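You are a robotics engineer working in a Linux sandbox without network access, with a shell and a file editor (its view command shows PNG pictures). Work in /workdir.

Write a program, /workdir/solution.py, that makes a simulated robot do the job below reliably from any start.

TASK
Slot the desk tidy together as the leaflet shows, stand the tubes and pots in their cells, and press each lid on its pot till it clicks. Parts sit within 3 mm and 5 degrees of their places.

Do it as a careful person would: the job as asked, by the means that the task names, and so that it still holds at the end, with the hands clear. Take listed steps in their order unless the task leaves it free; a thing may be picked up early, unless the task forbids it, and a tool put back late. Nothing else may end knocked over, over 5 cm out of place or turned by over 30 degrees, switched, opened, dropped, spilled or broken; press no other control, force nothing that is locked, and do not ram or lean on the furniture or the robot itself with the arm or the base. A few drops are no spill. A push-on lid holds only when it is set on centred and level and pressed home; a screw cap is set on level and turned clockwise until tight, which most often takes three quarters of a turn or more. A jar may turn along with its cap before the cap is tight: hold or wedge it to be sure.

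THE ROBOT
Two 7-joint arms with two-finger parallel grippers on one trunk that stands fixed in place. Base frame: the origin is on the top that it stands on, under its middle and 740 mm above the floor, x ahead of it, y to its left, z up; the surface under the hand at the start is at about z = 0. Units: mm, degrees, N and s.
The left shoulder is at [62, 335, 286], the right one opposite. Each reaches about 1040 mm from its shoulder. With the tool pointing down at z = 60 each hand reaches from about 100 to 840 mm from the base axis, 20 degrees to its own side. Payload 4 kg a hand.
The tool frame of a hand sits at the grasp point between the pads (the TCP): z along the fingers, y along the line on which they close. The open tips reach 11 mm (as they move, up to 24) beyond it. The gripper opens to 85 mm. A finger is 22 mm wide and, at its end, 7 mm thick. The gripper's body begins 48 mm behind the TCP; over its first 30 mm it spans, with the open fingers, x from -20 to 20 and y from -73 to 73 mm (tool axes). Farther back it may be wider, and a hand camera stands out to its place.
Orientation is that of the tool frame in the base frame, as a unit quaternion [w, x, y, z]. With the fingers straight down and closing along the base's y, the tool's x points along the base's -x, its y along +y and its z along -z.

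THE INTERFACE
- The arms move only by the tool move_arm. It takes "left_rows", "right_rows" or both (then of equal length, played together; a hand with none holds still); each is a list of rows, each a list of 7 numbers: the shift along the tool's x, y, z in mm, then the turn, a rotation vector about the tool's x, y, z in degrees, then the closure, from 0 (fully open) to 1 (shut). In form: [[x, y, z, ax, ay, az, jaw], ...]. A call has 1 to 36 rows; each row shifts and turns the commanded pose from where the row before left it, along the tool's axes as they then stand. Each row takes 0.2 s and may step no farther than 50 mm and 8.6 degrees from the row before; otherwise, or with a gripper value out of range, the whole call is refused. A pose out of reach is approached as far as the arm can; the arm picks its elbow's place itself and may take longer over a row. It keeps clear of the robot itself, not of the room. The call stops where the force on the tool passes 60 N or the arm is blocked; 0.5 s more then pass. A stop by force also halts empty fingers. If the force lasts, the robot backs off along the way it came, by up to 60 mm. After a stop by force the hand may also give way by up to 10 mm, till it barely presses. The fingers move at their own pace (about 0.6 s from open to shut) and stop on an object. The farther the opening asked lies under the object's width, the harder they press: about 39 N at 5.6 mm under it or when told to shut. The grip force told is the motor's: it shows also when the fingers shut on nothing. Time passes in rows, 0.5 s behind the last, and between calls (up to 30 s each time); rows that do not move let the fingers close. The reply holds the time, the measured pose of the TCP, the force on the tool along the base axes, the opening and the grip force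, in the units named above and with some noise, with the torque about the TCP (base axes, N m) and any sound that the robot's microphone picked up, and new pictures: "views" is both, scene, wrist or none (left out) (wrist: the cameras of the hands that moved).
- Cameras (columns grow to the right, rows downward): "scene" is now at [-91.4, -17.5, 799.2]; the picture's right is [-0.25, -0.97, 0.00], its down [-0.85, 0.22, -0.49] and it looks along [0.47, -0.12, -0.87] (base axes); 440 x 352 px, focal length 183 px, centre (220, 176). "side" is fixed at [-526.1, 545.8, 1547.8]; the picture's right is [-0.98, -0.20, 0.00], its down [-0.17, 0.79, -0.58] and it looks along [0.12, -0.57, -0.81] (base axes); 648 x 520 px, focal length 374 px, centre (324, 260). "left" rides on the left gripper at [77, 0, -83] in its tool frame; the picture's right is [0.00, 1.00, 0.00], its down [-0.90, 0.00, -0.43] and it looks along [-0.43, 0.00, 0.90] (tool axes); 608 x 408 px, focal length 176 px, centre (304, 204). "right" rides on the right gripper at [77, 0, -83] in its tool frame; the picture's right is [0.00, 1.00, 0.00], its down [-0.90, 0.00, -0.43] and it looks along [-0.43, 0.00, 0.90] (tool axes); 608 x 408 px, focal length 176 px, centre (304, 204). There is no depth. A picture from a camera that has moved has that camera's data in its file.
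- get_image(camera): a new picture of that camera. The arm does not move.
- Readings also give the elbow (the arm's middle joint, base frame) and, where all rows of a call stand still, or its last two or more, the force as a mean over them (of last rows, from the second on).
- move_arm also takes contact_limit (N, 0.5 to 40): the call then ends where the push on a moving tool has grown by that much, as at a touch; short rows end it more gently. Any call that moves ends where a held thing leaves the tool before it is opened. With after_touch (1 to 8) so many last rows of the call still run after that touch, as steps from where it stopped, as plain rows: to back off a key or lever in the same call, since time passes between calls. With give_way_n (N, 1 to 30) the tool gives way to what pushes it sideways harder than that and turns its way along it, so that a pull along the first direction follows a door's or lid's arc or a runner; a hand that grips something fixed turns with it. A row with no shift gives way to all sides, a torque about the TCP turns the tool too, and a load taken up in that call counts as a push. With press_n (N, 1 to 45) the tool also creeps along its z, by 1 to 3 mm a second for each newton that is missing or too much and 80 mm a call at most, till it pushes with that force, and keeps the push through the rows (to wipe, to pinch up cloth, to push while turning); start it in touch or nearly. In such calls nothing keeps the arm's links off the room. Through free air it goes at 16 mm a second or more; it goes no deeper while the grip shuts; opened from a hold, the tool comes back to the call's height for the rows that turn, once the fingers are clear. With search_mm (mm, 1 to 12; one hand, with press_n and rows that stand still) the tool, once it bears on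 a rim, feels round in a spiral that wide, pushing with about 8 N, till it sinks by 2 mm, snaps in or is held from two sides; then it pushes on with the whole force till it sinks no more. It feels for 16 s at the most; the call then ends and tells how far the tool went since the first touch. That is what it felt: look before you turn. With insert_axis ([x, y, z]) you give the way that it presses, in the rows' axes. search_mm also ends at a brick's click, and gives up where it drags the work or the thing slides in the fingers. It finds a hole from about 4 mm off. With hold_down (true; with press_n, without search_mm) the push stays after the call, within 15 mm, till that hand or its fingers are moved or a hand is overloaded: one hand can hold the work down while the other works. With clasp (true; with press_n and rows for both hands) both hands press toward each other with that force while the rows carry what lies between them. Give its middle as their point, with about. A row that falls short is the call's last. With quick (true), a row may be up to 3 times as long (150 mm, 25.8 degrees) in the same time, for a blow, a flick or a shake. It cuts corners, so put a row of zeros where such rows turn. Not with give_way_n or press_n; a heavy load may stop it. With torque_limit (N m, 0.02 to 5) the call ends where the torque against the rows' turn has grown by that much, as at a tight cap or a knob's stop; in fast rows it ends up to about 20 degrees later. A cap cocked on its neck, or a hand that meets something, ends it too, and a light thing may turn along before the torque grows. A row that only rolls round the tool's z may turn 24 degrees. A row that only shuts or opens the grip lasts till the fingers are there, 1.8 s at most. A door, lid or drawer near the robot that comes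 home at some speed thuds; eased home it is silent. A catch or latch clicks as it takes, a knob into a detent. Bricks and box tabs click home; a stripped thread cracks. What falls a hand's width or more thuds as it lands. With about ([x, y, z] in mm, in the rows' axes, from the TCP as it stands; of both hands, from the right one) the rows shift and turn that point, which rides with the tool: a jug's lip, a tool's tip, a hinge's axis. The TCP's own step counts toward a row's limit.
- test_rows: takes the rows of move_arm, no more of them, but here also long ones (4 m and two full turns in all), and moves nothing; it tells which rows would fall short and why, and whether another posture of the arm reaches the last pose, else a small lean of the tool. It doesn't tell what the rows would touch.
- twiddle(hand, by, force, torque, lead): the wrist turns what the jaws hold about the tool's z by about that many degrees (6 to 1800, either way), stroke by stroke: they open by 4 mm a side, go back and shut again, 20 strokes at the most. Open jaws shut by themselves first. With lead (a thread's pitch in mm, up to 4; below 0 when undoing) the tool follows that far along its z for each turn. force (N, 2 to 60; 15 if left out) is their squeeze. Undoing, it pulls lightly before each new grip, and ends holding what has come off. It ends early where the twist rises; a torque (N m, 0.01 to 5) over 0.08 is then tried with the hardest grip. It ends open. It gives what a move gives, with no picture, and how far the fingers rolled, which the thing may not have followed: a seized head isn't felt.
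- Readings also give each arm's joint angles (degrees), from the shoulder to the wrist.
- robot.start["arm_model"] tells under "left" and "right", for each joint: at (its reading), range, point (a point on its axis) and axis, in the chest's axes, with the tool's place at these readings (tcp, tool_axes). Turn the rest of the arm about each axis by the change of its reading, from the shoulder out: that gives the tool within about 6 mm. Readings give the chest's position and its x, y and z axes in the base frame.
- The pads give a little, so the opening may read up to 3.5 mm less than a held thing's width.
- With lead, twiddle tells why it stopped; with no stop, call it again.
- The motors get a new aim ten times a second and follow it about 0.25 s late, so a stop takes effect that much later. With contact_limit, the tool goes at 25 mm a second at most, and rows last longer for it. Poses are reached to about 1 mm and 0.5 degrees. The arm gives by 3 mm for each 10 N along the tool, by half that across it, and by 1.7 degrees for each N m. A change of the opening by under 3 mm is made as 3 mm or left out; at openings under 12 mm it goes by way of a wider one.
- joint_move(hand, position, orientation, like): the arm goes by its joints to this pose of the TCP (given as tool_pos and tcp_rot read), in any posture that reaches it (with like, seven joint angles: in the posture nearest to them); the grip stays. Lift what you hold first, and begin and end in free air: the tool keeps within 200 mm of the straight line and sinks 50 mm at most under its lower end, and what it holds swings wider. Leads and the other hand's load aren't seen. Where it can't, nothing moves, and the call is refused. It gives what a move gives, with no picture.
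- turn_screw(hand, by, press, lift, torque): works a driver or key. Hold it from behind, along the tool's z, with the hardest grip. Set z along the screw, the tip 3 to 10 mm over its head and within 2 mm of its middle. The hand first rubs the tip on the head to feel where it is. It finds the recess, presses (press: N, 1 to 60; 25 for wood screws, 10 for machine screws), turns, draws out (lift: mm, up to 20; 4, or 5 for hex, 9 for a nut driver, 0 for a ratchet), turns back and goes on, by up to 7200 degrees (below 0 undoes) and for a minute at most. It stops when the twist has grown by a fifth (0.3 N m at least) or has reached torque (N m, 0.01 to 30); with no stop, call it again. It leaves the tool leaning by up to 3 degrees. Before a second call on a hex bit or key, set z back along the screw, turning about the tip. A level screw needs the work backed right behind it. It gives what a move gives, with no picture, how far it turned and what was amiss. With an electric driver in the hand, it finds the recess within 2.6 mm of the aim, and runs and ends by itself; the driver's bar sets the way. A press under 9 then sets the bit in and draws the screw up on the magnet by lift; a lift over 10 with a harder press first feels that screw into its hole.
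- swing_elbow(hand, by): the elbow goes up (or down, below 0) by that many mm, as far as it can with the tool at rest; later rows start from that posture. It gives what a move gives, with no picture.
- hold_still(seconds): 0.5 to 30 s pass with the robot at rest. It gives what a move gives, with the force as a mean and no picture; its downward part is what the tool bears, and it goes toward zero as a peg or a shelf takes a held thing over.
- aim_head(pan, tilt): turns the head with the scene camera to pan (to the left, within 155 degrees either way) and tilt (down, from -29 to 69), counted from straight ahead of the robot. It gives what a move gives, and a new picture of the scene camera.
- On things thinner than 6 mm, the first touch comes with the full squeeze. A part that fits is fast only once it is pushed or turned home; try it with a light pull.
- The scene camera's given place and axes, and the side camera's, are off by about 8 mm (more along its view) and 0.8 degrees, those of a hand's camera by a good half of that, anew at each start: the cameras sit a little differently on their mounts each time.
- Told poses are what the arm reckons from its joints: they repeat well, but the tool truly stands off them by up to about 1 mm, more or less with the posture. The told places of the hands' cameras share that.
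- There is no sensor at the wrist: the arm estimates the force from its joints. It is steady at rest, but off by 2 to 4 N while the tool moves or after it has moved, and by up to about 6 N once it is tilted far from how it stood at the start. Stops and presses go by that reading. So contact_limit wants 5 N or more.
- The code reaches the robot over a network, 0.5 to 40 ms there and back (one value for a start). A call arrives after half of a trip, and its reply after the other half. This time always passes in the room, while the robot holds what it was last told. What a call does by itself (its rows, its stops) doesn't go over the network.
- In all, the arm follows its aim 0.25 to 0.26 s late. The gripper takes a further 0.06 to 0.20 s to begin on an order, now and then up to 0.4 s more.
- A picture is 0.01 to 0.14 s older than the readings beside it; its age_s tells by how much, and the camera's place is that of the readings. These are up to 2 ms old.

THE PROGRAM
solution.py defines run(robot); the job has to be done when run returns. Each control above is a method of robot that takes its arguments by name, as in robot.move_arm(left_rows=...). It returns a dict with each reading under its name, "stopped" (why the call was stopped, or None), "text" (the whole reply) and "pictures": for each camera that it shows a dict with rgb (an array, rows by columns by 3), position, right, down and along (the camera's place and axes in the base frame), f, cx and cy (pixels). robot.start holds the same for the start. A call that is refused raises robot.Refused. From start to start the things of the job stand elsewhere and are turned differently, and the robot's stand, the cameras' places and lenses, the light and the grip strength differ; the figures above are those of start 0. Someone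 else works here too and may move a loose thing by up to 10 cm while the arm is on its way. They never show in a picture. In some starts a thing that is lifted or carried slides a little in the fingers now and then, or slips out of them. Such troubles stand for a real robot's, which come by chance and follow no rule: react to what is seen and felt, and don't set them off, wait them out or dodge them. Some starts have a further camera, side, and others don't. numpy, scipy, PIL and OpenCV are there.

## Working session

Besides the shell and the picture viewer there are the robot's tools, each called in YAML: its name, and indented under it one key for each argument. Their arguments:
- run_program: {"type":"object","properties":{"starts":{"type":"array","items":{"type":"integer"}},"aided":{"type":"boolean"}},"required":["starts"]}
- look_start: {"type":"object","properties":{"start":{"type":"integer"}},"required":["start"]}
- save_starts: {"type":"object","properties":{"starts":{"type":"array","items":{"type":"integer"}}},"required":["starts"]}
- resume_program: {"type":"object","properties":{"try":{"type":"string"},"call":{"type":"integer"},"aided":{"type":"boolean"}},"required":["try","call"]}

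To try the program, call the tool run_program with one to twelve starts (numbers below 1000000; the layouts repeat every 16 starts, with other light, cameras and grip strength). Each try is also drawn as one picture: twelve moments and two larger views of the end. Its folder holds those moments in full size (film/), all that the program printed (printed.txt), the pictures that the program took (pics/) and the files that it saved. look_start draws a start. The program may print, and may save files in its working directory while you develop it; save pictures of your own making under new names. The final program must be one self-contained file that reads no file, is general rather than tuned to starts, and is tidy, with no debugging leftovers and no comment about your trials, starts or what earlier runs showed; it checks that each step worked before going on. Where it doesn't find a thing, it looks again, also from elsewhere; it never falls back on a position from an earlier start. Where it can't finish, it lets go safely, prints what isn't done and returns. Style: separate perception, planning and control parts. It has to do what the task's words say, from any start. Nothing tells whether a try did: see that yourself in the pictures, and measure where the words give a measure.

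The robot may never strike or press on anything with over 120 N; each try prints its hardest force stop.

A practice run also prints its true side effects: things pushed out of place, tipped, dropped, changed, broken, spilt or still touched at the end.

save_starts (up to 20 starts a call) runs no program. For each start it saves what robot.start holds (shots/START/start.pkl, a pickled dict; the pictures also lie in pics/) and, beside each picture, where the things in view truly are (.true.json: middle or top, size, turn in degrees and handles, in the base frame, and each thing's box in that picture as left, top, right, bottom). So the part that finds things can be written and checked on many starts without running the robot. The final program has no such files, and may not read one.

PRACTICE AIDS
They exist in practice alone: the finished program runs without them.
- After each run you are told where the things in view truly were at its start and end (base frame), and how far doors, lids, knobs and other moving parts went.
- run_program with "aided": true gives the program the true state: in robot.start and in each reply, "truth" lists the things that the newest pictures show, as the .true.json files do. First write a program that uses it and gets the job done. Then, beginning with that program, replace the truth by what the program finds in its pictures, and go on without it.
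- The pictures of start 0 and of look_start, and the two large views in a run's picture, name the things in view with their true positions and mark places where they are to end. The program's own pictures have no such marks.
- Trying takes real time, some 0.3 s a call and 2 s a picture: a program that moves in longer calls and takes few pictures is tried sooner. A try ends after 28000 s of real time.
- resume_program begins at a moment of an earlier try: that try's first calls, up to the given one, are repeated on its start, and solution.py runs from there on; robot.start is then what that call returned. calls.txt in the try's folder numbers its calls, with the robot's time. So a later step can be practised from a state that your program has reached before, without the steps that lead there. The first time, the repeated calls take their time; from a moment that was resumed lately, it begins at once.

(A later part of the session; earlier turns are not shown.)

```bash
cd /workdir; ls runs/016_start52/pics | tail -12; cat runs/016_start52/pics/$(ls runs/016_start52/pics | grep json | tail -5 | head -1); grep -h EVENT runs/015*/log.txt | cut -c1-260
```

```text
195_left.json
195_left.png
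197_left.json
197_left.png
204_left.json
204_left.png
209_left.json
209_left.png
211_left.json
211_left.png
213_left.json
213_left.png
{"position": [98.4, -78.0, 245.3], "right": [-0.9655, 0.2605, 0.0022], "down": [0.2354, 0.8688, 0.4357], "along": [0.1116, 0.4212, -0.9001], "f": 176.3, "cx": 304.0, "cy": 204.0, "age_s": 0.026}112 v18 EVENT drop sloping panel 1 1 [355.5 163.1 201.8]
127 v21 EVENT lies [{'name': 'sloping panel', 'centre': [354.0, 163.0, 43.0], 'size': [4.0, 136.0, 73.0], 'yaw': -90.0, 'tilt': 0, 'foot_top_z': [6.0, 79.0]}]
156 v27 EVENT drop tall slotted panel 0 [503.7 -99.  168.1]
166 v30 EVENT lies [{'name': 'tall slotted panel', 'centre': [504.0, -100.0, 37.0], 'size': [192.0, 4.0, 62.0], 'yaw': -90.0, 'tilt': 0, 'foot_top_z': [6.0, 68.0]}]
198 v36 EVENT drop yellow pot 3 [ 195.1 -358.   206.5]
198 v36 EVENT lies [{'name': 'yellow little pot', 'centre': [180.0, -395.0, 31.0], 'size': [44.0, 44.0, 62.0], 'yaw': -66.0, 'tilt': 0, 'foot_top_z': [0.0, 62.0]}]
214 v39 EVENT drop red pot lid 2 [107.3 -86.5 180.6]
224 v42 EVENT lies [{'name': 'red pot lid', 'centre': [108.0, -79.0, 13.0], 'size': [44.0, 44.0, 26.0], 'yaw': -52.0, 'tilt': 0, 'foot_top_z': [0.0, 26.0]}]
109 v18 EVENT drop sloping panel 1 8 [281.8  99.5 202.3]
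125 v21 EVENT lies [{'name': 'sloping panel', 'centre': [280.0, 54.0, 17.0], 'size': [4.0, 136.0, 73.0], 'yaw': 89.0, 'tilt': 90, 'foot_top_z': [15.0, 19.0]}]
152 v27 EVENT drop tall slotted panel 2 [502.7  -0.3 207.7]
163 v30 EVENT lies [{'name': 'tall slotted panel', 'centre': [508.0, 1.0, 42.0], 'size': [192.0, 4.0, 62.0], 'yaw': -90.0, 'tilt': 8, 'foot_top_z': [6.0, 78.0]}]
192 v36 EVENT drop blue tube 1 [ 470.4 -197.2  256.6]
202 v39 EVENT lies [{'name': 'blue pen tube', 'centre': [401.0, -156.0, 22.0], 'size': [44.0, 44.0, 112.0], 'yaw': -120.0, 'tilt': 90, 'foot_top_z': [-4.0, 47.0]}]
231 v45 EVENT drop orange pot lid 1 [489.2 221.2 180.7]
243 v48 EVENT lies [{'name': 'orange pot lid', 'centre': [488.0, 223.0, 13.0], 'size': [44.0, 44.0, 26.0], 'yaw': 175.0, 'tilt': 0, 'foot_top_z': [0.0, 26.0]}]
115 v18 EVENT drop sloping panel 1 8 [305.2   3.7 201.6]
130 v21 EVENT lies [{'name': 'sloping panel', 'centre': [312.0, -18.0, 17.0], 'size': [4.0, 136.0, 73.0], 'yaw': 137.0, 'tilt': 90, 'foot_top_z': [15.0, 19.0]}]
162 v27 EVENT drop tall slotted panel 2 [503.3 -99.2 208.2]
174 v30 EVENT lies [{'name': 'tall slotted panel', 'centre': [506.0, -100.0, 37.0], 'size': [192.0, 4.0, 62.0], 'yaw': -90.0, 'tilt': 4, 'foot_top_z': [6.0, 68.0]}]
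198 v36 EVENT drop red pot 7 [ 271.8 -135.7  207. ]
215 v39 EVENT lies [{'name': 'red little pot', 'centre': [266.0, -204.0, 39.0], 'size': [44.0, 44.0, 62.0], 'yaw': -108.0, 'tilt': 32, 'foot_top_z': [-2.0, 79.0]}]
240 v45 EVENT drop red pot lid 1 [167.4  73.5 180.5]
250 v48 EVENT lies [{'name': 'red pot lid', 'centre': [166.0, 75.0, 13.0], 'size': [44.0, 44.0, 26.0], 'yaw': 160.0, 'tilt': 0, 'foot_top_z': [0.0, 26.0]}]
117 v18 EVENT drop sloping panel 1 5 [319.1 112.4 202.6]
132 v21 EVENT lies [{'name': 'sloping panel', 'centre': [355.0, 140.0, 42.0], 'size': [4.0, 136.0, 73.0], 'yaw': -90.0, 'tilt': 8, 'foot_top_z': [6.0, 79.0]}]
162 v27 EVENT drop tall slotted panel 2 [503.3 -49.6 208.6]
173 v30 EVENT lies [{'name': 'tall slotted panel', 'centre': [485.0, -51.0, 36.0], 'size': [192.0, 4.0, 62.0], 'yaw': -90.0, 'tilt': 42, 'foot_top_z': [12.0, 61.0]}]
198 v36 EVENT drop purple tube 2 [163.6 -23.9 231.7]
209 v39 EVENT lies [{'name': 'purple pen tube', 'centre': [163.0, -22.0, 44.0], 'size': [44.0, 44.0, 88.0], 'yaw': -175.0, 'tilt': 0, 'foot_top_z': [0.0, 88.0]}]
242 v45 EVENT drop red pot lid 3 [165.9 157.2 180.6]
253 v48 EVENT lies [{'name': 'red pot lid', 'centre': [149.0, 195.0, 13.0], 'size': [44.0, 44.0, 26.0], 'yaw': 63.0, 'tilt': 0, 'foot_top_z': [0.0, 26.0]}]
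179 v32 EVENT drop sloping panel 3 14 [ 257.5 -121.3  201.9]
198 v35 EVENT lies [{'name': 'sloping panel', 'centre': [230.0, -112.0, 33.0], 'size': [4.0, 136.0, 73.0], 'yaw': -9.0, 'tilt': 62, 'foot_top_z': [12.0, 53.0]}]
220 v41 EVENT drop tall slotted panel 2 [ 502.8 -100.8  208.2]
231 v44 EVENT lies [{'name': 'tall slotted panel', 'centre': [504.0, -102.0, 37.0], 'size': [192.0, 4.0, 62.0], 'yaw': -90.0, 'tilt': 0, 'foot_top_z': [6.0, 68.0]}]
259 v50 EVENT drop purple tube 2 [ 110.  -248.6  133.4]
264 v50 EVENT stuck the left arm didn't get through (fell short)
280 v53 EVENT drop orange pot lid 8 [343.    1.  180.2]
296 v56 EVENT lies [{'name': 'orange pot lid', 'centre': [365.0, 33.0, 21.0], 'size': [44.0, 44.0, 26.0], 'yaw': 4.0, 'tilt': 37, 'foot_top_z': [-4.0, 45.0]}]
185 v32 EVENT drop sloping panel 3 9 [314.9 -72.  201.4]
198 v35 EVENT lies [{'name': 'sloping panel', 'centre': [321.0, -115.0, 17.0], 'size': [4.0, 136.0, 73.0], 'yaw': 95.0, 'tilt': 90, 'foot_top_z': [15.0, 19.0]}]
228 v41 EVENT drop tall slotted panel 1 [502.  -50.8 208.8]
238 v44 EVENT lies [{'name': 'tall slotted panel', 'centre': [504.0, -49.0, 37.0], 'size': [192.0, 4.0, 62.0], 'yaw': -90.0, 'tilt': 0, 'foot_top_z': [6.0, 68.0]}]
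267 v50 EVENT drop yellow pot 8 [ 410.7 -190.1  206.3]
280 v53 EVENT lies [{'name': 'yellow little pot', 'centre': [455.0, -223.0, 119.0], 'size': [44.0, 44.0, 62.0], 'yaw': -105.0, 'tilt': 0, 'foot_top_z': [88.0, 150.0]}]
308 v59 EVENT drop orange pot lid 0 [574.9 232.3 137.4]
320 v62 EVENT lies [{'name': 'orange pot lid', 'centre': [574.0, 234.0, 13.0], 'size': [44.0, 44.0, 26.0], 'yaw': 121.0, 'tilt': 0, 'foot_top_z': [0.0, 26.0]}]
231 v37 EVENT drop sloping panel 3 1 [353.3 194.7 202.3]
241 v40 EVENT lies [{'name': 'sloping panel', 'centre': [354.0, 195.0, 43.0], 'size': [4.0, 136.0, 73.0], 'yaw': -90.0, 'tilt': 0, 'foot_top_z': [6.0, 79.0]}]
266 v46 EVENT drop tall slotted panel 15 [264.9  -2.1 207.7]
282 v49 EVENT lies [{'name': 'tall slotted panel', 'centre': [272.0, 3.0, 73.0], 'size': [192.0, 4.0, 62.0], 'yaw': 10.0, 'tilt': 19, 'foot_top_z': [13.0, 133.0]}]
308 v55 EVENT drop purple tube 1 [ 364.9 -252.2  232.6]
318 v58 EVENT lies [{'name': 'purple pen tube', 'centre': [365.0, -253.0, 44.0], 'size': [44.0, 44.0, 88.0], 'yaw': 60.0, 'tilt': 0, 'foot_top_z': [0.0, 88.0]}]
348 v64 EVENT drop orange pot lid 8 [374.1  71.3 180.8]
361 v67 EVENT lies [{'name': 'orange pot lid', 'centre': [392.0, 93.0, 13.0], 'size': [44.0, 44.0, 26.0], 'yaw': 77.0, 'tilt': 0, 'foot_top_z': [0.0, 26.0]}]
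115 v18 EVENT drop sloping panel 1 1 [353.6 263.4 201.9]
127 v21 EVENT lies [{'name': 'sloping panel', 'centre': [354.0, 263.0, 43.0], 'size': [4.0, 136.0, 73.0], 'yaw': -90.0, 'tilt': 0, 'foot_top_z': [6.0, 79.0]}]
154 v27 EVENT drop tall slotted panel 2 [503.7   1.2 208.4]
166 v30 EVENT lies [{'name': 'tall slotted panel', 'centre': [504.0, -2.0, 37.0], 'size': [192.0, 4.0, 62.0], 'yaw': -90.0, 'tilt': 0, 'foot_top_z': [6.0, 68.0]}]
194 v36 EVENT drop teal tube 3 [ 314.6 -246.9  244.7]
206 v39 EVENT lies [{'name': 'teal pen tube', 'centre': [294.0, -334.0, 38.0], 'size': [44.0, 44.0, 100.0], 'yaw': 110.0, 'tilt': 69, 'foot_top_z': [-4.0, 80.0]}]
236 v45 EVENT drop red pot lid 7 [284.3 -19.1 180.3]
248 v48 EVENT lies [{'name': 'red pot lid', 'centre': [295.0, -10.0, 28.0], 'size': [44.0, 44.0, 26.0], 'yaw': -125.0, 'tilt': 0, 'foot_top_z': [15.0, 41.0]}]
```

```bash
cd /workdir; cat dev/vt.py; cat > dev/dd.py <<'E'
from dv import *
import functools
@functools.lru_cache(None)
def vs(run): return views(run)
def cases(runs):
    out=[]
    for run in runs:
        f=rundir(run)+'/scenes.pkl'
        if not os.path.exists(f): continue
        with open(f,'rb') as fh:
            while True:
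                try: d=pickle.load(fh)
                except EOFError: break
                P={p.name:p for p in PARTS}
                sc=Scene(Pose(*d['base']),{r:Pose(*p) for r,p in zip(RACKS,d['racks'])},{P[n]:Pose(*q) for n,q in d['loose'].items()},{P[n]:P[n].home for n in d['fitted']})
                V=vs(run)[:d['n']]; k=0
                while k<6 and 'overview' in V[-1-k].tag: k+=1
                out.append(types.SimpleNamespace(run=run,part=P[d['part']],scene=sc,views=V[-k:] if k else [],place=d['place'],truth=d['truth'][0] if d['truth'] else None,all=V))
    return out
R15=[(15,s) for s in range(44,52)]
E
cat > /tmp/a.py <<'E'
from dd import *
C=[c for c in cases(R15) if isinstance(c.part,Panel)]
for i,c in enumerate(C): print(i,c.run,c.part.name,len(c.views),c.truth['centre'],c.truth['tilt'])
rows=[]
for i in (2,4,6,8):
    c=C[i]; row=[]
    for v in c.views[:3]:
        p=v.project(c.place).round().astype(int); x0=np.clip(p[0]-140,0,608-280); y0=np.clip(p[1]-100,0,408-200)
        row.append(pic(v,1.6,(x0,y0,x0+280,y0+200),1.3,text=i))
    rows.append(np.hstack(row))
cv2.imwrite('pics/m.png',np.vstack(rows)[...,::-1])
E
PYTHONPATH=dev python3 /tmp/a.py
```

```text
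import numpy as np,cv2,json,pickle
def load(f):
    p=json.load(open(f[:-4]+'.json')); p={k:(np.array(v) if isinstance(v,list) else v) for k,v in p.items()}
    p['rgb']=cv2.imread(f)[...,::-1].copy(); return p
def proj(p,P):
    d=np.asarray(P,float)-p['position']; z=d@p['along']
    return np.stack([p['cx']+p['f']*(d@p['right'])/z,p['cy']+p['f']*(d@p['down'])/z],-1)
def rect(p,o,u,v,ur,vr,res=5,grid=10,gain=1,off=0.5):
    a=np.arange(ur[0],ur[1],1/res);b=np.arange(vr[1],vr[0],-1/res)
    P=np.array(o,float)+a[None,:,None]*np.array(u,float)+b[:,None,None]*np.array(v,float)
    q=(proj(p,P)-off).astype(np.float32)
    im=cv2.remap(p['rgb'],q[...,0],q[...,1],cv2.INTER_CUBIC)
    if gain!=1: im=(255*(im/255.)**(1/gain)).astype(np.uint8)
    if grid:
        for g in range(int(np.ceil(ur[0]/grid))*grid,int(ur[1]),grid):
            c=int((g-ur[0])*res); cv2.line(im,(c,0),(c,8),(0,255,255),1); cv2.putText(im,str(g),(c-10,20),0,0.35,(0,255,255),1)
            for h in range(int(np.ceil(vr[0]/grid))*grid,int(vr[1]),grid):
                r=int((vr[1]-h)*res); cv2.circle(im,(c,r),1,(0,255,255),-1)
        for h in range(int(np.ceil(vr[0]/grid))*grid,int(vr[1]),grid):
            r=int((vr[1]-h)*res); cv2.putText(im,str(h),(2,r+4),0,0.35,(0,255,255),1)
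    return im
def save(f,ims,cols=1):
    if not isinstance(ims,list): ims=[ims]
    ims=[i if i.ndim==3 else np.dstack([i]*3) for i in ims]
    H=max(i.shape[0] for i in ims);W=max(i.shape[1] for i in ims)
    ims=[np.pad(i,((0,H-i.shape[0]),(0,W-i.shape[1]),(0,0))) for i in ims]
    while len(ims)%cols: ims.append(np.zeros_like(ims[0]))
    cv2.imwrite(f,np.vstack([np.hstack(ims[i:i+cols]) for i in range(0,len(ims),cols)])[...,::-1])Traceback (most recent call last):
  File "/tmp/a.py", line 1, in <module>
    from dd import *
  File "/workdir/dev/dd.py", line 1, in <module>
    from dv import *
  File "/workdir/dev/dv.py", line 1, in <module>
    import sys,pickle,glob,numpy as np,cv2,types,os
ModuleNotFoundError: No module named 'cv2'
```

View /workdir/pics/m.png

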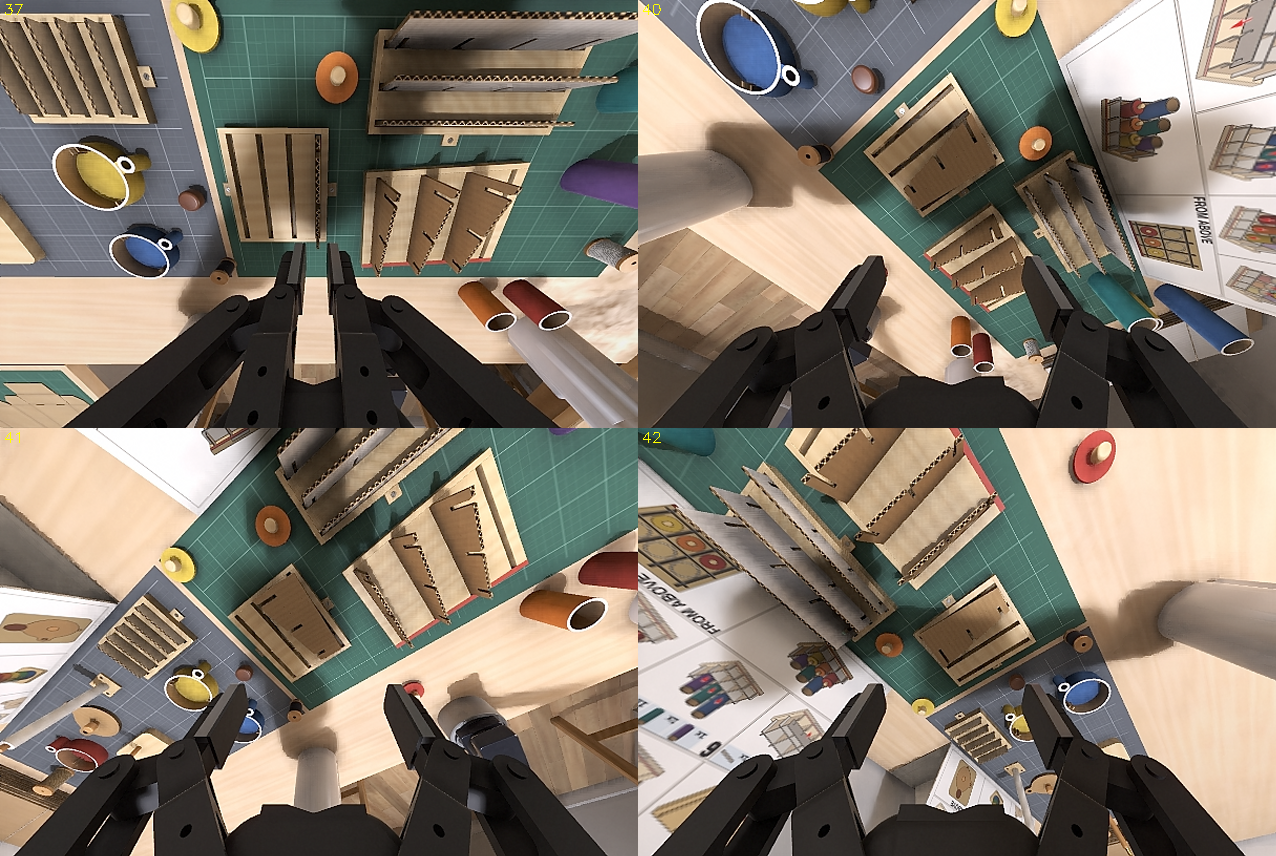

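```bash
cd /workdir; cp /tmp/a.py dev/a.py; python3 dev/a.py
```

```text
0 (15, 44) sloping panel 1 6 [354.0, 163.0, 43.0] 0
1 (15, 44) tall slotted panel 6 [504.0, -100.0, 37.0] 0
2 (15, 45) sloping panel 1 6 [280.0, 54.0, 17.0] 90
3 (15, 45) tall slotted panel 6 [508.0, 1.0, 42.0] 8
4 (15, 46) sloping panel 1 6 [312.0, -18.0, 17.0] 90
5 (15, 46) tall slotted panel 6 [506.0, -100.0, 37.0] 4
6 (15, 47) sloping panel 1 6 [355.0, 140.0, 42.0] 8
7 (15, 47) tall slotted panel 6 [485.0, -51.0, 36.0] 42
8 (15, 48) sloping panel 3 6 [230.0, -112.0, 33.0] 62
9 (15, 48) tall slotted panel 6 [504.0, -102.0, 37.0] 0
10 (15, 49) sloping panel 3 6 [321.0, -115.0, 17.0] 90
11 (15, 49) tall slotted panel 6 [504.0, -49.0, 37.0] 0
12 (15, 50) sloping panel 3 6 [354.0, 195.0, 43.0] 0
13 (15, 50) tall slotted panel 6 [272.0, 3.0, 73.0] 19
14 (15, 51) sloping panel 1 6 [354.0, 263.0, 43.0] 0
15 (15, 51) tall slotted panel 6 [504.0, -2.0, 37.0] 0
```

View /workdir/pics/m.png

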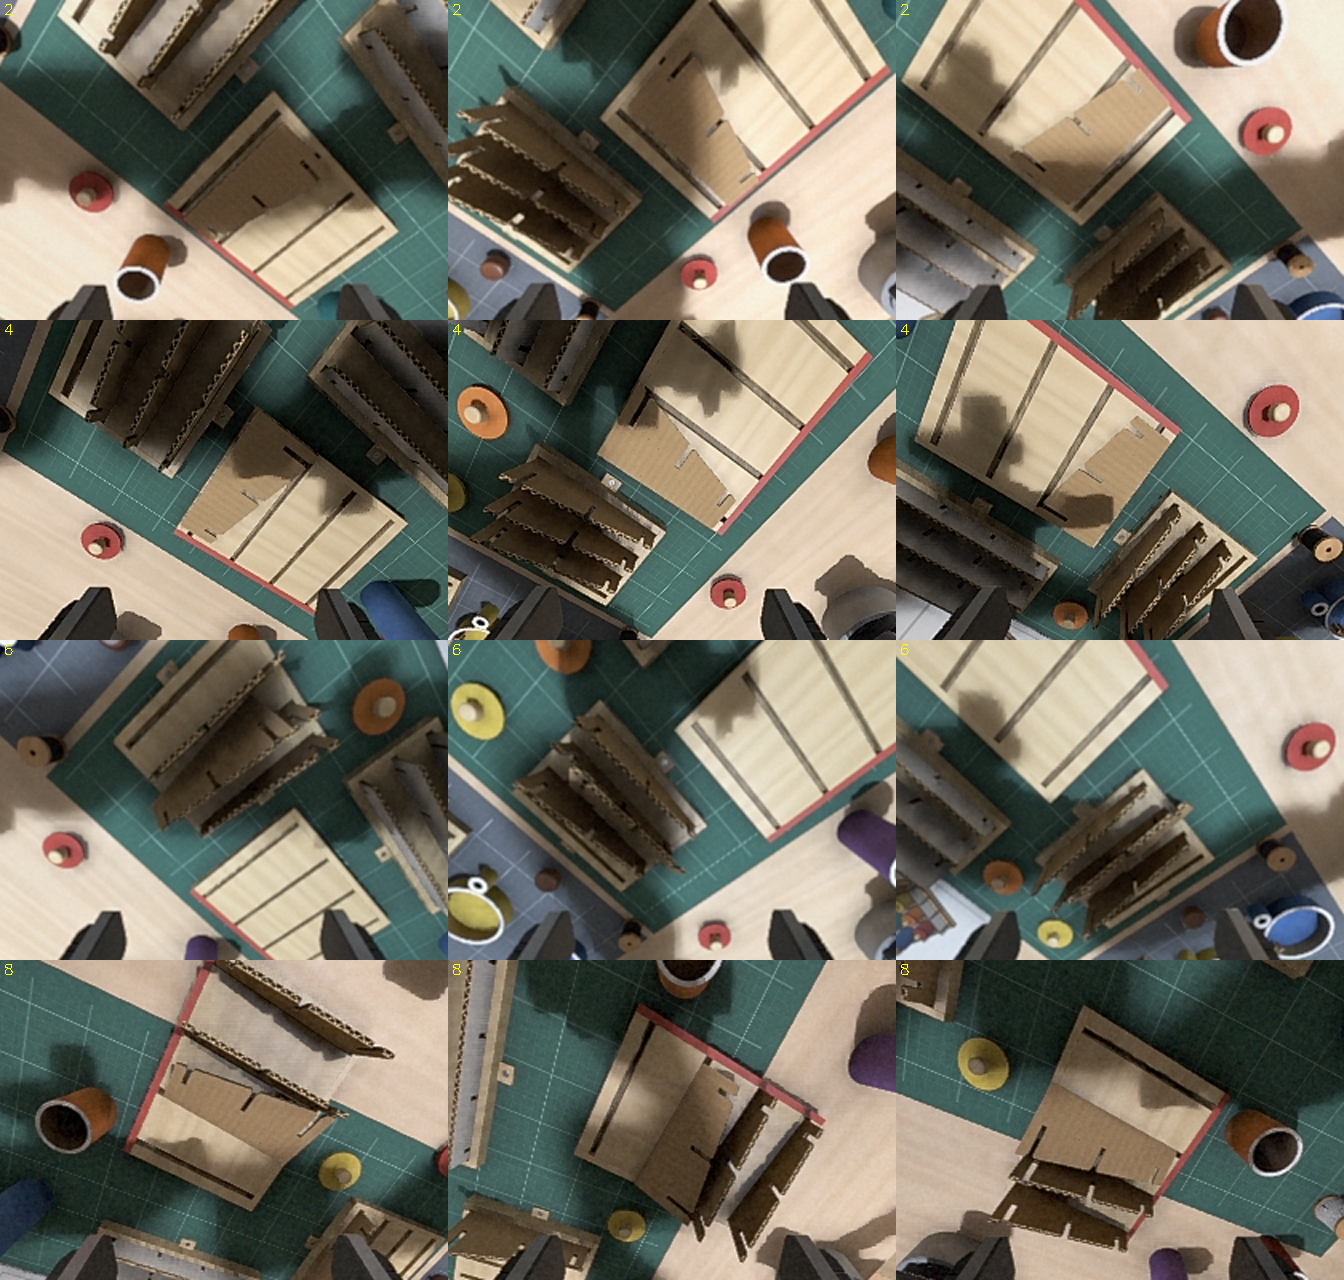

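```bash
cd /workdir; cat > dev/a.py <<'E'
from dd import *
C=[c for c in cases(R15) if isinstance(c.part,Panel)]
rows=[]
for i in (2,4,8,13,7):
    c=C[i]; row=[]
    v=c.views[1]
    p=v.project(c.place).round().astype(int); x0=np.clip(p[0]-140,0,608-280); y0=np.clip(p[1]-90,0,408-170); cr=(x0,y0,x0+280,y0+170)
    row.append(pic(v,1.5,cr,1.3,text=i))
    L=np.log(cv2.GaussianBlur(v.rgb,(0,0),1.0)+4)
    for ch,lo,hi in((L[...,0]-L[...,1],-0.05,0.45),(L[...,1]-L[...,2],-0.1,0.6)):
        g=np.clip((ch-lo)/(hi-lo)*255,0,255).astype(np.uint8)
        row.append(cv2.resize(cv2.applyColorMap(g,cv2.COLORMAP_TURBO)[y0:y0+170,x0:x0+280,::-1],None,fx=1.5,fy=1.5))
    rows.append(np.hstack(row))
cv2.imwrite('pics/m.png',np.vstack(rows)[...,::-1])
E
python3 dev/a.py
```

```text
(no output)
```

View /workdir/pics/m.png

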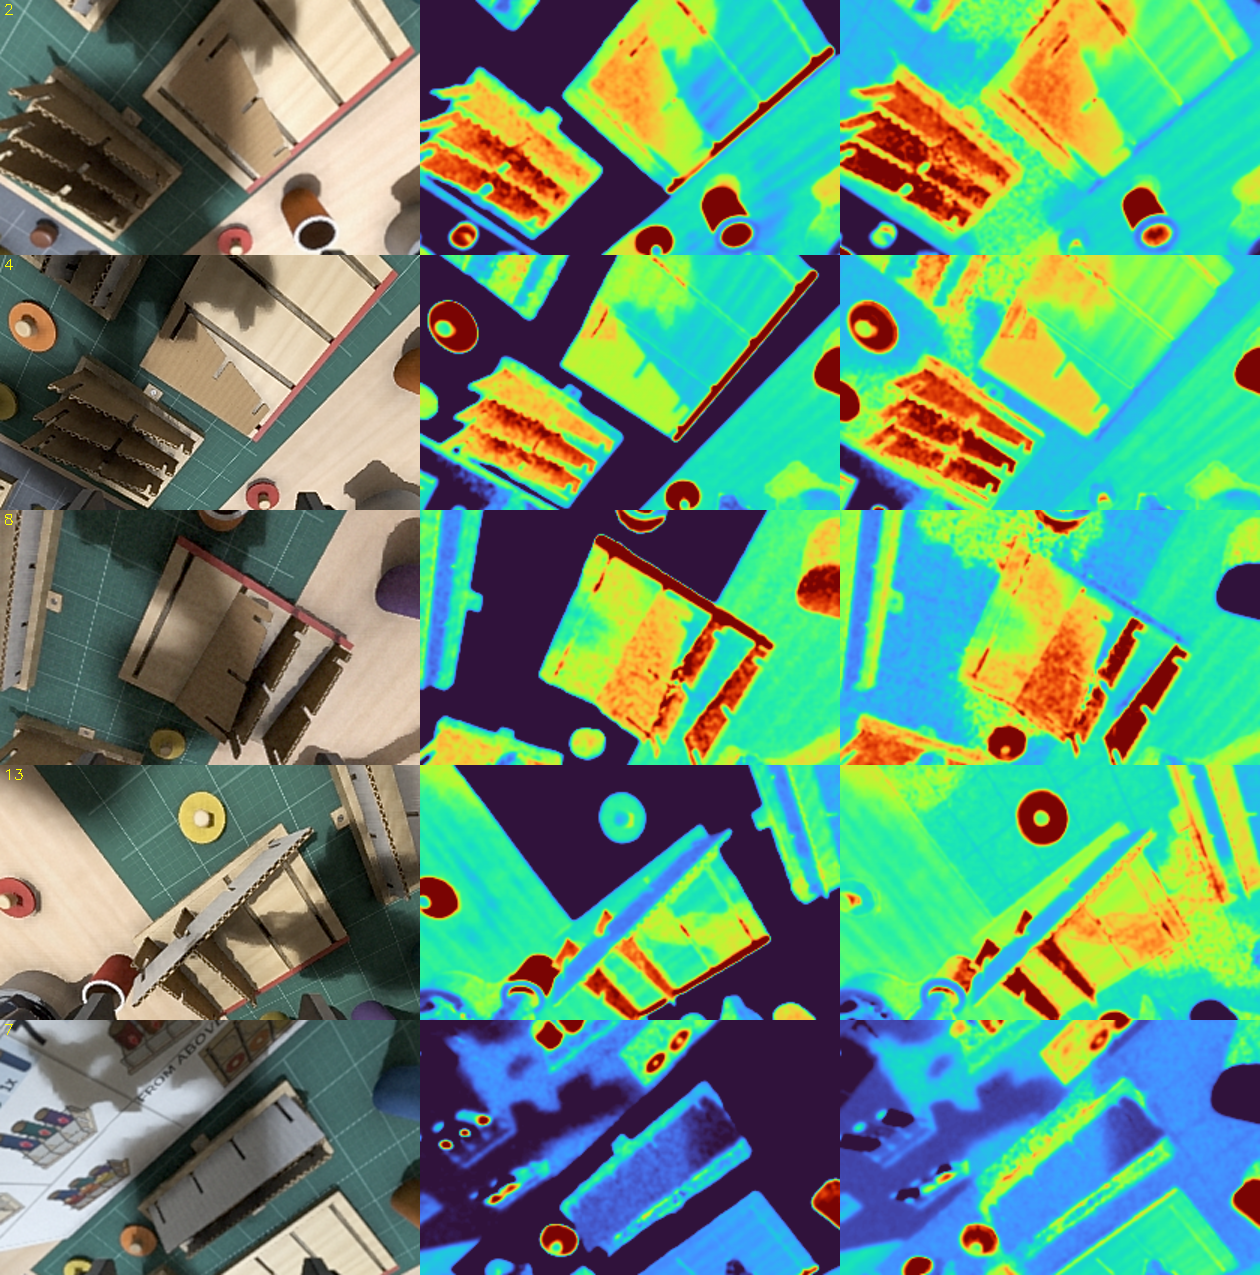

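```bash
cd /workdir; cat > dev/a.py <<'E'
from dd import *
import matplotlib; matplotlib.use('Agg'); import matplotlib.pyplot as plt
C=[c for c in cases(R15) if c.part in SLOPING]
fig,ax=plt.subplots(4,4,figsize=(16,11))
rng=np.random.default_rng(0)
for i,c in enumerate(C):
    sc=c.scene; out={k:[] for k in('wood','slop','slot','table','flat')}
    for v in [v for v in c.views]:
        img=cv2.GaussianBlur(v.rgb,(0,0),0.8)
        def col(P,bl): return v.pick(img,v.project(P))[v.sees(P,bl,3)]
        bl=sc.solids()
        t=c.truth; P=sc.base.apply(np.c_[rng.uniform(-95,95,300),rng.uniform(-60,70,300),np.full(300,15)])
        u=sc.base.local(P)[:,0]; P=P[np.abs((u+56)%56-28)>8]; P=P[np.linalg.norm(P-t['centre'],axis=1)>75]
        out['wood'].append(col(P,bl))
        if t['tilt']>50: out['flat'].append(col(t['centre']+np.c_[rng.uniform(-12,12,(20,2)),np.full(20,2)],bl))
        P=np.c_[rng.uniform(60,170,60),rng.uniform(-200,200,60),np.zeros(60)]; out['table'].append(col(P,bl+[Solid(sc.base.apply(block(BASE_HALF,15)))]))
        for p,pose in sc.poses().items():
            if isinstance(p,Panel):
                y=rng.uniform(-50,50,40); P=pose.apply(np.c_[0*y,y,p.top(y)*rng.uniform(.3,.8,40)])
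                if abs(unit(pose.local(v.camera.pos))[0])>.3: out['slop' if p in SLOPING else 'slot'].append(col(P,sc.solids(but=[p])))
    for k,cl in zip(out,('y','r','b','m','k')):
        if not out[k]: continue
        L=np.log(np.concatenate(out[k])+6)
        ax[i//2,i%2*2].plot(L.mean(1),L[:,0]-L[:,1],'.',c=cl,ms=2); ax[i//2,i%2*2+1].plot(L.mean(1),L[:,1]-L[:,2],'.',c=cl,ms=2)
    ax[i//2,i%2*2].axis([3,5.6,-.15,.5]); ax[i//2,i%2*2+1].axis([3,5.6,-.15,.8])
plt.tight_layout(); plt.savefig('pics/m.png',dpi=80)
E
python3 dev/a.py
```

```text
Traceback (most recent call last):
  File "/workdir/dev/a.py", line 2, in <module>
    import matplotlib; matplotlib.use('Agg'); import matplotlib.pyplot as plt
    ^^^^^^^^^^^^^^^^^
ModuleNotFoundError: No module named 'matplotlib'
```

View /workdir/pics/m.png

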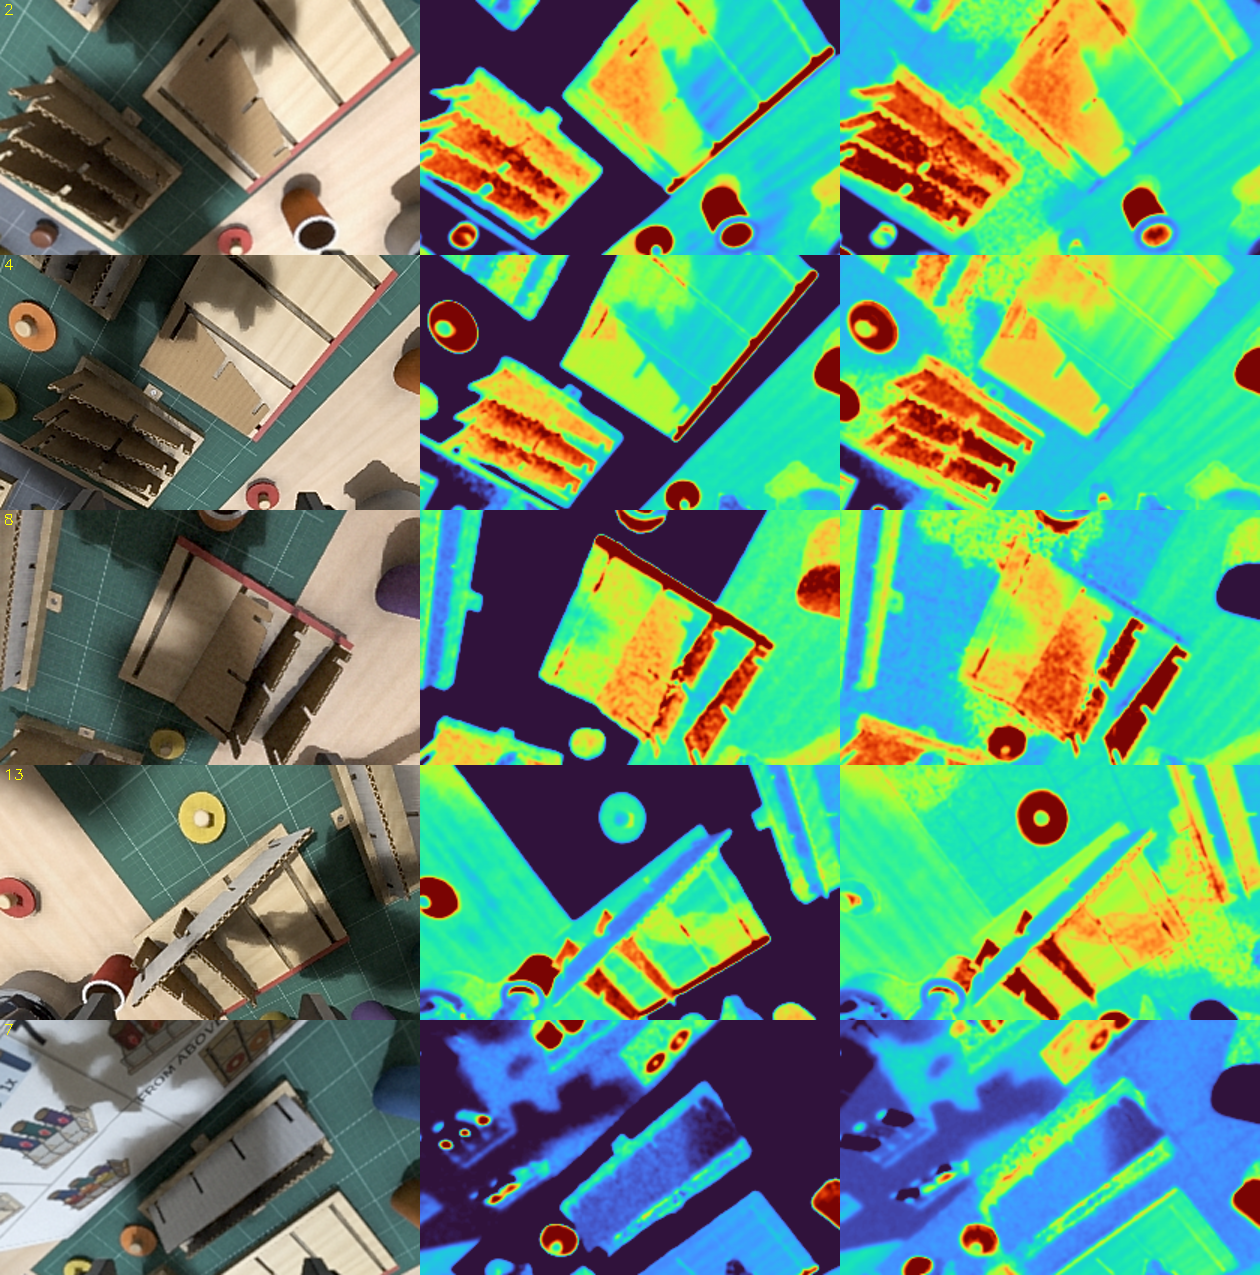

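```bash
cd /workdir; python3 - <<'E'
s=open('dev/a.py').read()
s=s.replace("import matplotlib; matplotlib.use('Agg'); import matplotlib.pyplot as plt\n","").replace("fig,ax=plt.subplots(4,4,figsize=(16,11))","ims=[]")
s=s[:s.index("    for k,cl in zip(out")]+'''    im=np.full((240,320,3),255,np.uint8)
    for y in np.arange(0,1.2,.2): cv2.line(im,(0,int(220-y*180)),(320,int(220-y*180)),(220,220,220))
    for x in (3.5,4,4.5,5,5.5): cv2.line(im,(int((x-3)*120),0),(int((x-3)*120),240),(220,220,220))
    for k,cl in zip(out,((200,170,0),(255,0,0),(0,0,255),(255,0,255),(0,0,0))):
        if not out[k]: continue
        L=np.log(np.concatenate(out[k])+6)
        for x,y in zip(L.mean(1),L[:,0]-L[:,2]): cv2.circle(im,(int((x-3)*120),int(220-y*180)),1,cl,-1)
    ims.append(im)
save('pics/m.png',ims,4)
'''
open('dev/a.py','w').write(s)
E
python3 dev/a.py
```

```text
(no output)
```

View /workdir/pics/m.png

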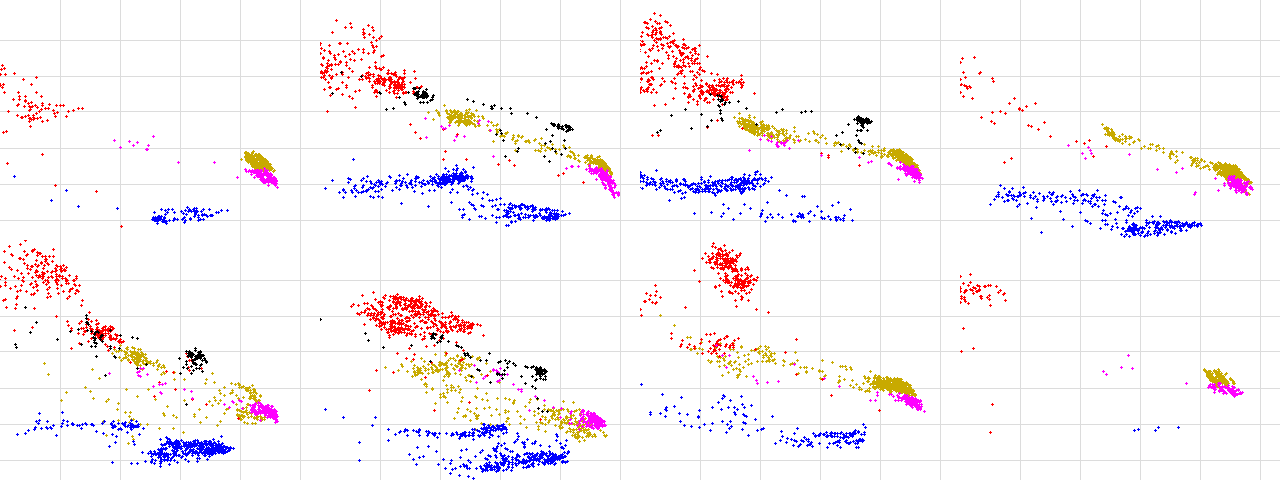

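```bash
cd /workdir; cat > dev/a.py <<'E'
from dd import *
C=[c for c in cases(R15) if isinstance(c.part,Panel)]
ims=[]
for i,k,z in ((2,4,19),(4,4,19)):
    c=C[i]; t=c.truth
    print(t)
    v=c.views[k]; ims.append(flat(v,level(*t['centre'][:2],z,(t['yaw']+90) if i==2 else c.scene.base.yaw),(-80,80),(-80,80),4,1.2))
c=C[3]; V=c.all
r=c.scene.racks[RACKS[1]]
best=max(V[:18],key=lambda v: abs(unit(r.local(v.camera.pos))[0])*(r.local(v.camera.pos)[0]<0)*v.sees(r.pos[None])[0]/np.linalg.norm(r.local(v.camera.pos)))
P=r@RACKS[1].seat(SLOTTED[2])
ims.append(flat(best,P@Pose([-2,0,0],np.array([[0,1,0],[0,0,1],[1,0,0.]]).T),(-105,105),(-10,80),3,1.3))
c=C[13]
P=c.truth; print(P)
c=C[7]; print(c.truth)
v=c.views[4]; ims.append(flat(v,Pose(c.truth['centre'],turn([0,-42,0])@np.array([[0,1,0],[0,0,1],[1,0,0.]]).T),(-105,105),(-45,45),3,1.3))
save('pics/m.png',ims,2)
E
python3 dev/a.py
```

```text
{'name': 'sloping panel', 'centre': [280.0, 54.0, 17.0], 'size': [4.0, 136.0, 73.0], 'yaw': 89.0, 'tilt': 90, 'foot_top_z': [15.0, 19.0]}
{'name': 'sloping panel', 'centre': [312.0, -18.0, 17.0], 'size': [4.0, 136.0, 73.0], 'yaw': 137.0, 'tilt': 90, 'foot_top_z': [15.0, 19.0]}
{'name': 'tall slotted panel', 'centre': [272.0, 3.0, 73.0], 'size': [192.0, 4.0, 62.0], 'yaw': 10.0, 'tilt': 19, 'foot_top_z': [13.0, 133.0]}
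{'name': 'tall slotted panel', 'centre': [485.0, -51.0, 36.0], 'size': [192.0, 4.0, 62.0], 'yaw': -90.0, 'tilt': 42, 'foot_top_z': [12.0, 61.0]}
```

View /workdir/pics/m.png

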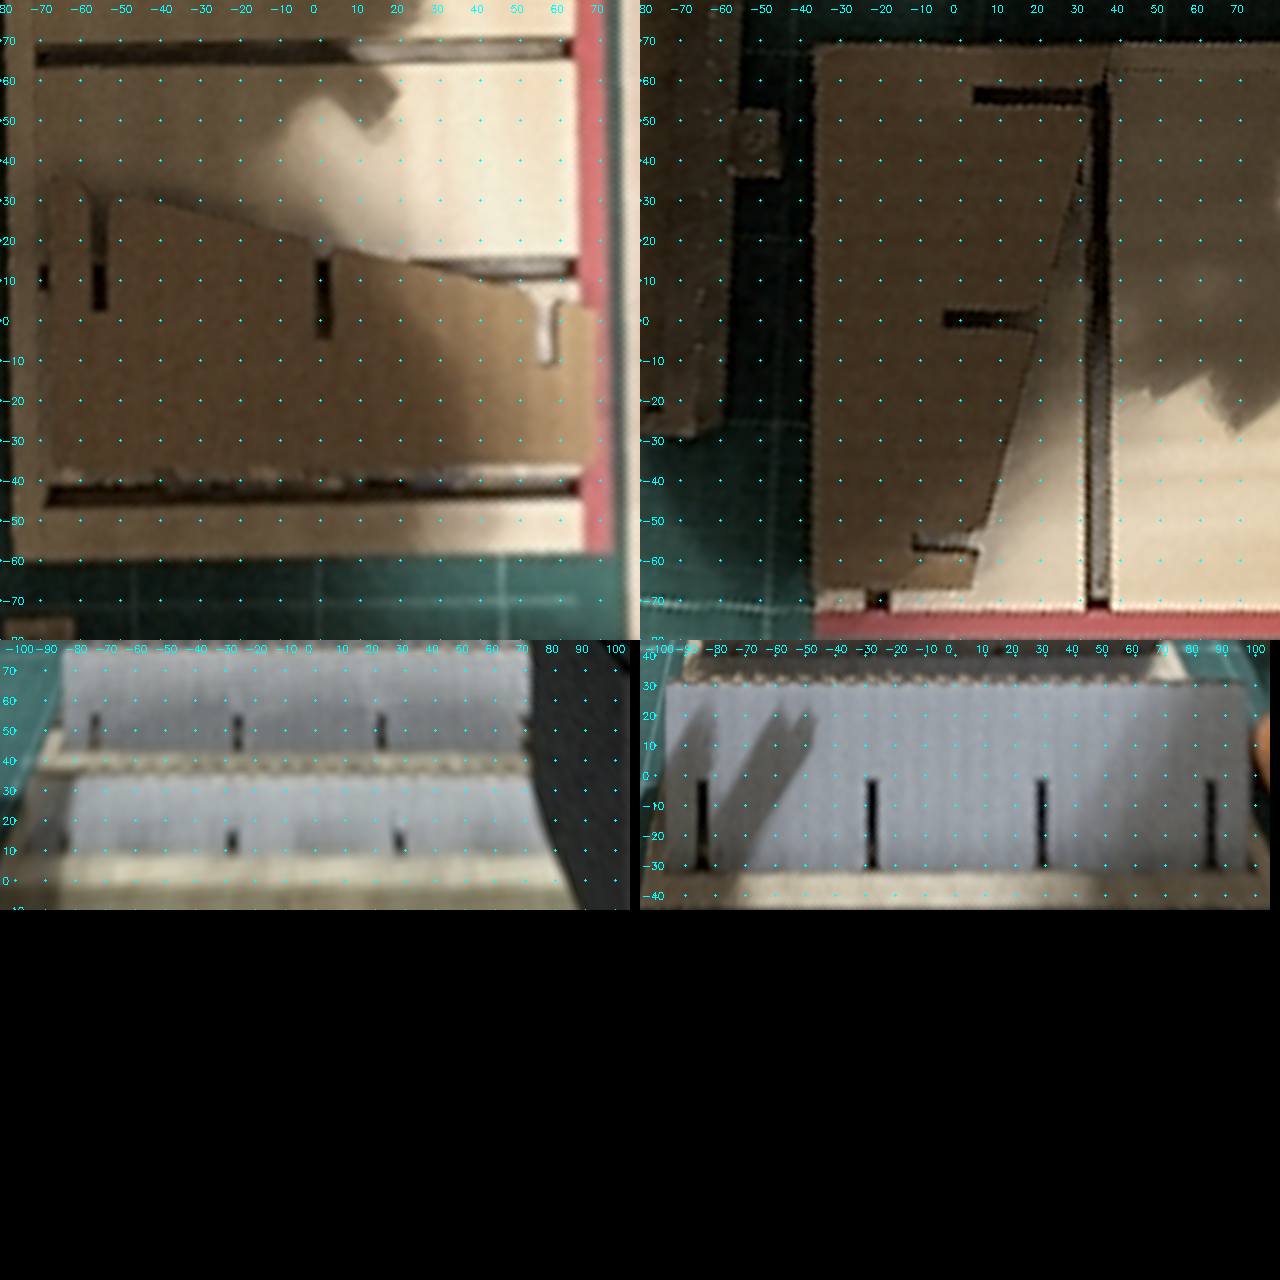

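```bash
cd /workdir/dev; python3 - <<'E'
from ed import *
cut('00','    def hides(self','def circle(','''    def entry(self, eye, points, margin=0.0):
        """At what share of the way to each point a ray from the eye meets the solid, grown by the margin."""
        outside = self.normals @ eye + self.offsets - margin
        closing = (eye - points) @ self.normals.T
        crossing = outside / np.where(np.abs(closing) < 1e-9, 1e-9, closing)
        enter = np.where(closing > -1e-9, crossing, 0.0).max(-1)
        return np.where(enter < np.where(closing > -1e-9, np.inf, crossing).min(-1), enter, np.inf)

    def hides(self, eye, points, margin=0.0):
        return self.entry(eye, points, margin) < 1.0


''')
sub('10','''    The corrugation that shows in its top edge runs along x = `zigzag`."""
    half_length: float
    slope: float
    zigzag: float
''','''    The corrugation that shows in its top edge runs along x = `zigzag`.  A notch is given by its y
    and the heights between which it runs; `shade` is how much browner than wood its faces are."""
    half_length: float
    slope: float
    zigzag: float
    notches: list
    shade: tuple
''')
cut('10','SLOPING = [','TUBES = ','''SLOPING = [Panel(f"sloping panel {number}", level(u, 0.0, GROOVE_FLOOR), 56.0, 68.0, 0.25, -0.7,
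                 [(-PITCH, 25.0, 38.0), (0.0, 32.0, 52.0), (PITCH, 39.0, 66.0)], (0.07, 0.8))
           for number, u in enumerate(GROOVES, 1)]
SLOTTED = [Panel(f"{name} slotted panel", level(0.0, row * PITCH, BASE_TOP, 90.0), height, 96.0, 0.0, 0.6,
                 [(u, 0.0, height / 2) for u in GROOVES], (-0.75, -0.15))
           for name, row, height in (("tall", 1, 62.0), ("medium", 0, 48.0), ("low", -1, 34.0))]
''')
sub('10','BOARD = 4.0\n','BOARD = 4.0\nNOTCH = 4.6\n')
sub('10','''    def solids(self, but=()):''','''    def trays(self):
        """The corners of the base and of the racks."""
        return [self.base.apply(block(BASE_HALF, BASE_TOP)),
                *(pose.apply(block(rack.half, BASE_TOP)) for rack, pose in self.racks.items())]

    def solids(self, but=()):''')
E
cat > src/27_fallen.py <<'E'
def brownness(rgb):
    """A measure of colour that shadows hardly change: grey board is low in it, wood middling, brown board high."""
    logs = np.log(rgb + 6.0)
    return logs[..., 0] - logs[..., 2] + 0.16 * logs.mean(-1)


class Votes:
    """For each pixel of a view: how far it speaks for a missing part, and how far off the known things are."""

    def __init__(self, view, part, scene):
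        self.view = view
        rows, columns = np.mgrid[0:view.rgb.shape[0]:2, 0:view.rgb.shape[1]:2] + 0.5
        rays = view.camera.apply(np.dstack([(np.dstack([columns, rows]) - view.centre) / view.focal, np.ones_like(rows)]))

        def depth(solids):
            return np.min([np.full(rows.shape, 2000.0), *(solid.entry(view.camera.pos, rays) for solid in solids)], 0)

        alike = [other for other in PARTS if other.looks == part.looks]
        trays, twins, others = (depth(solids) for solids in (map(Solid, scene.trays()), scene.solids(but=set(PARTS) - set(alike)),
                                                             scene.solids(but=alike)))
        self.depth = np.min([trays, twins, others], 0)
        self.rgb = cv2.resize(view.rgb, rows.shape[::-1], interpolation=cv2.INTER_AREA)
        self.free = view.free[::2, ::2] > 0
        self.wood = self.rgb[self.free & (trays < np.minimum(twins, others))]
        self.twins = cv2.dilate(np.uint8(twins < np.minimum(trays, others)), np.ones((3, 3))) > 0

    def cast(self, part, wood):
        if isinstance(part, Panel):
            browner = brownness(self.rgb) - brownness(wood)
            greener = np.log((self.rgb[..., 1] + 6.0) / (self.rgb[..., 0] + 6.0) * wood[0] / wood[1])
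            votes = np.min([browner - part.shade[0], part.shade[1] - browner, 0.3 - greener], 0) / 0.06
        else:
            votes = 4.0 * tint(part, self.rgb.reshape(-1, 3)).reshape(self.free.shape) - 1.0
        self.votes = np.float32(np.clip(votes, -1.0, np.where(self.twins, 0.3, 1.0)))

    def at(self, points):
        """The votes for any array of points; none where they are hidden."""
        local = self.view.camera.local(points)
        pixels = (self.view.centre + self.view.focal * local[..., :2] / np.maximum(local[..., 2:], 1.0)) / 2 - 0.25
        return self.view.pick(self.votes * self.free, pixels) * (local[..., 2] < self.view.pick(np.float32(self.depth), pixels, cv2.INTER_NEAREST) + 4.0)
E
cat > a.py <<'E'
from dd import *
Panel.looks=property(lambda s:s.shade); Cup.looks=Lid.looks=property(lambda s:s.colour)
C=[c for c in cases(R15) if isinstance(c.part,Panel)]
rows=[]
import time
for i in (2,4,6,8,7,13):
    c=C[i]; row=[]; t=time.time()
    W=[Votes(v,c.part,c.scene) for v in c.views[:3]]; wood=np.median(np.concatenate([w.wood for w in W]),0)
    for w in W:
        w.cast(c.part,wood); v=w.view
        p=v.project(c.place).round().astype(int); x0=np.clip(p[0]-110,0,608-220); y0=np.clip(p[1]-90,0,408-170); cr=(x0,y0,x0+220,y0+170)
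        row.append(pic(v,1,cr,1.3,text=i))
        g=cv2.resize(np.uint8(127+127*w.votes*w.free),None,fx=2,fy=2)[y0:y0+170,x0:x0+220]; row.append(np.dstack([g]*3))
    rows.append(np.hstack(row)); print(time.time()-t,wood)
cv2.imwrite('/workdir/pics/m.png',np.vstack(rows)[...,::-1])
E
cd ..; python3 dev/a.py
```

```text
1.2776401042938232 [130.75 103.5   82.5 ]
1.0736238956451416 [113.5   86.    69.25]
1.0293242931365967 [163.75 146.   120.75]
1.0619401931762695 [98.25 78.   59.75]
0.9694178104400635 [170.   153.75 144.75]
1.0243446826934814 [104.   87.5  64. ]
```

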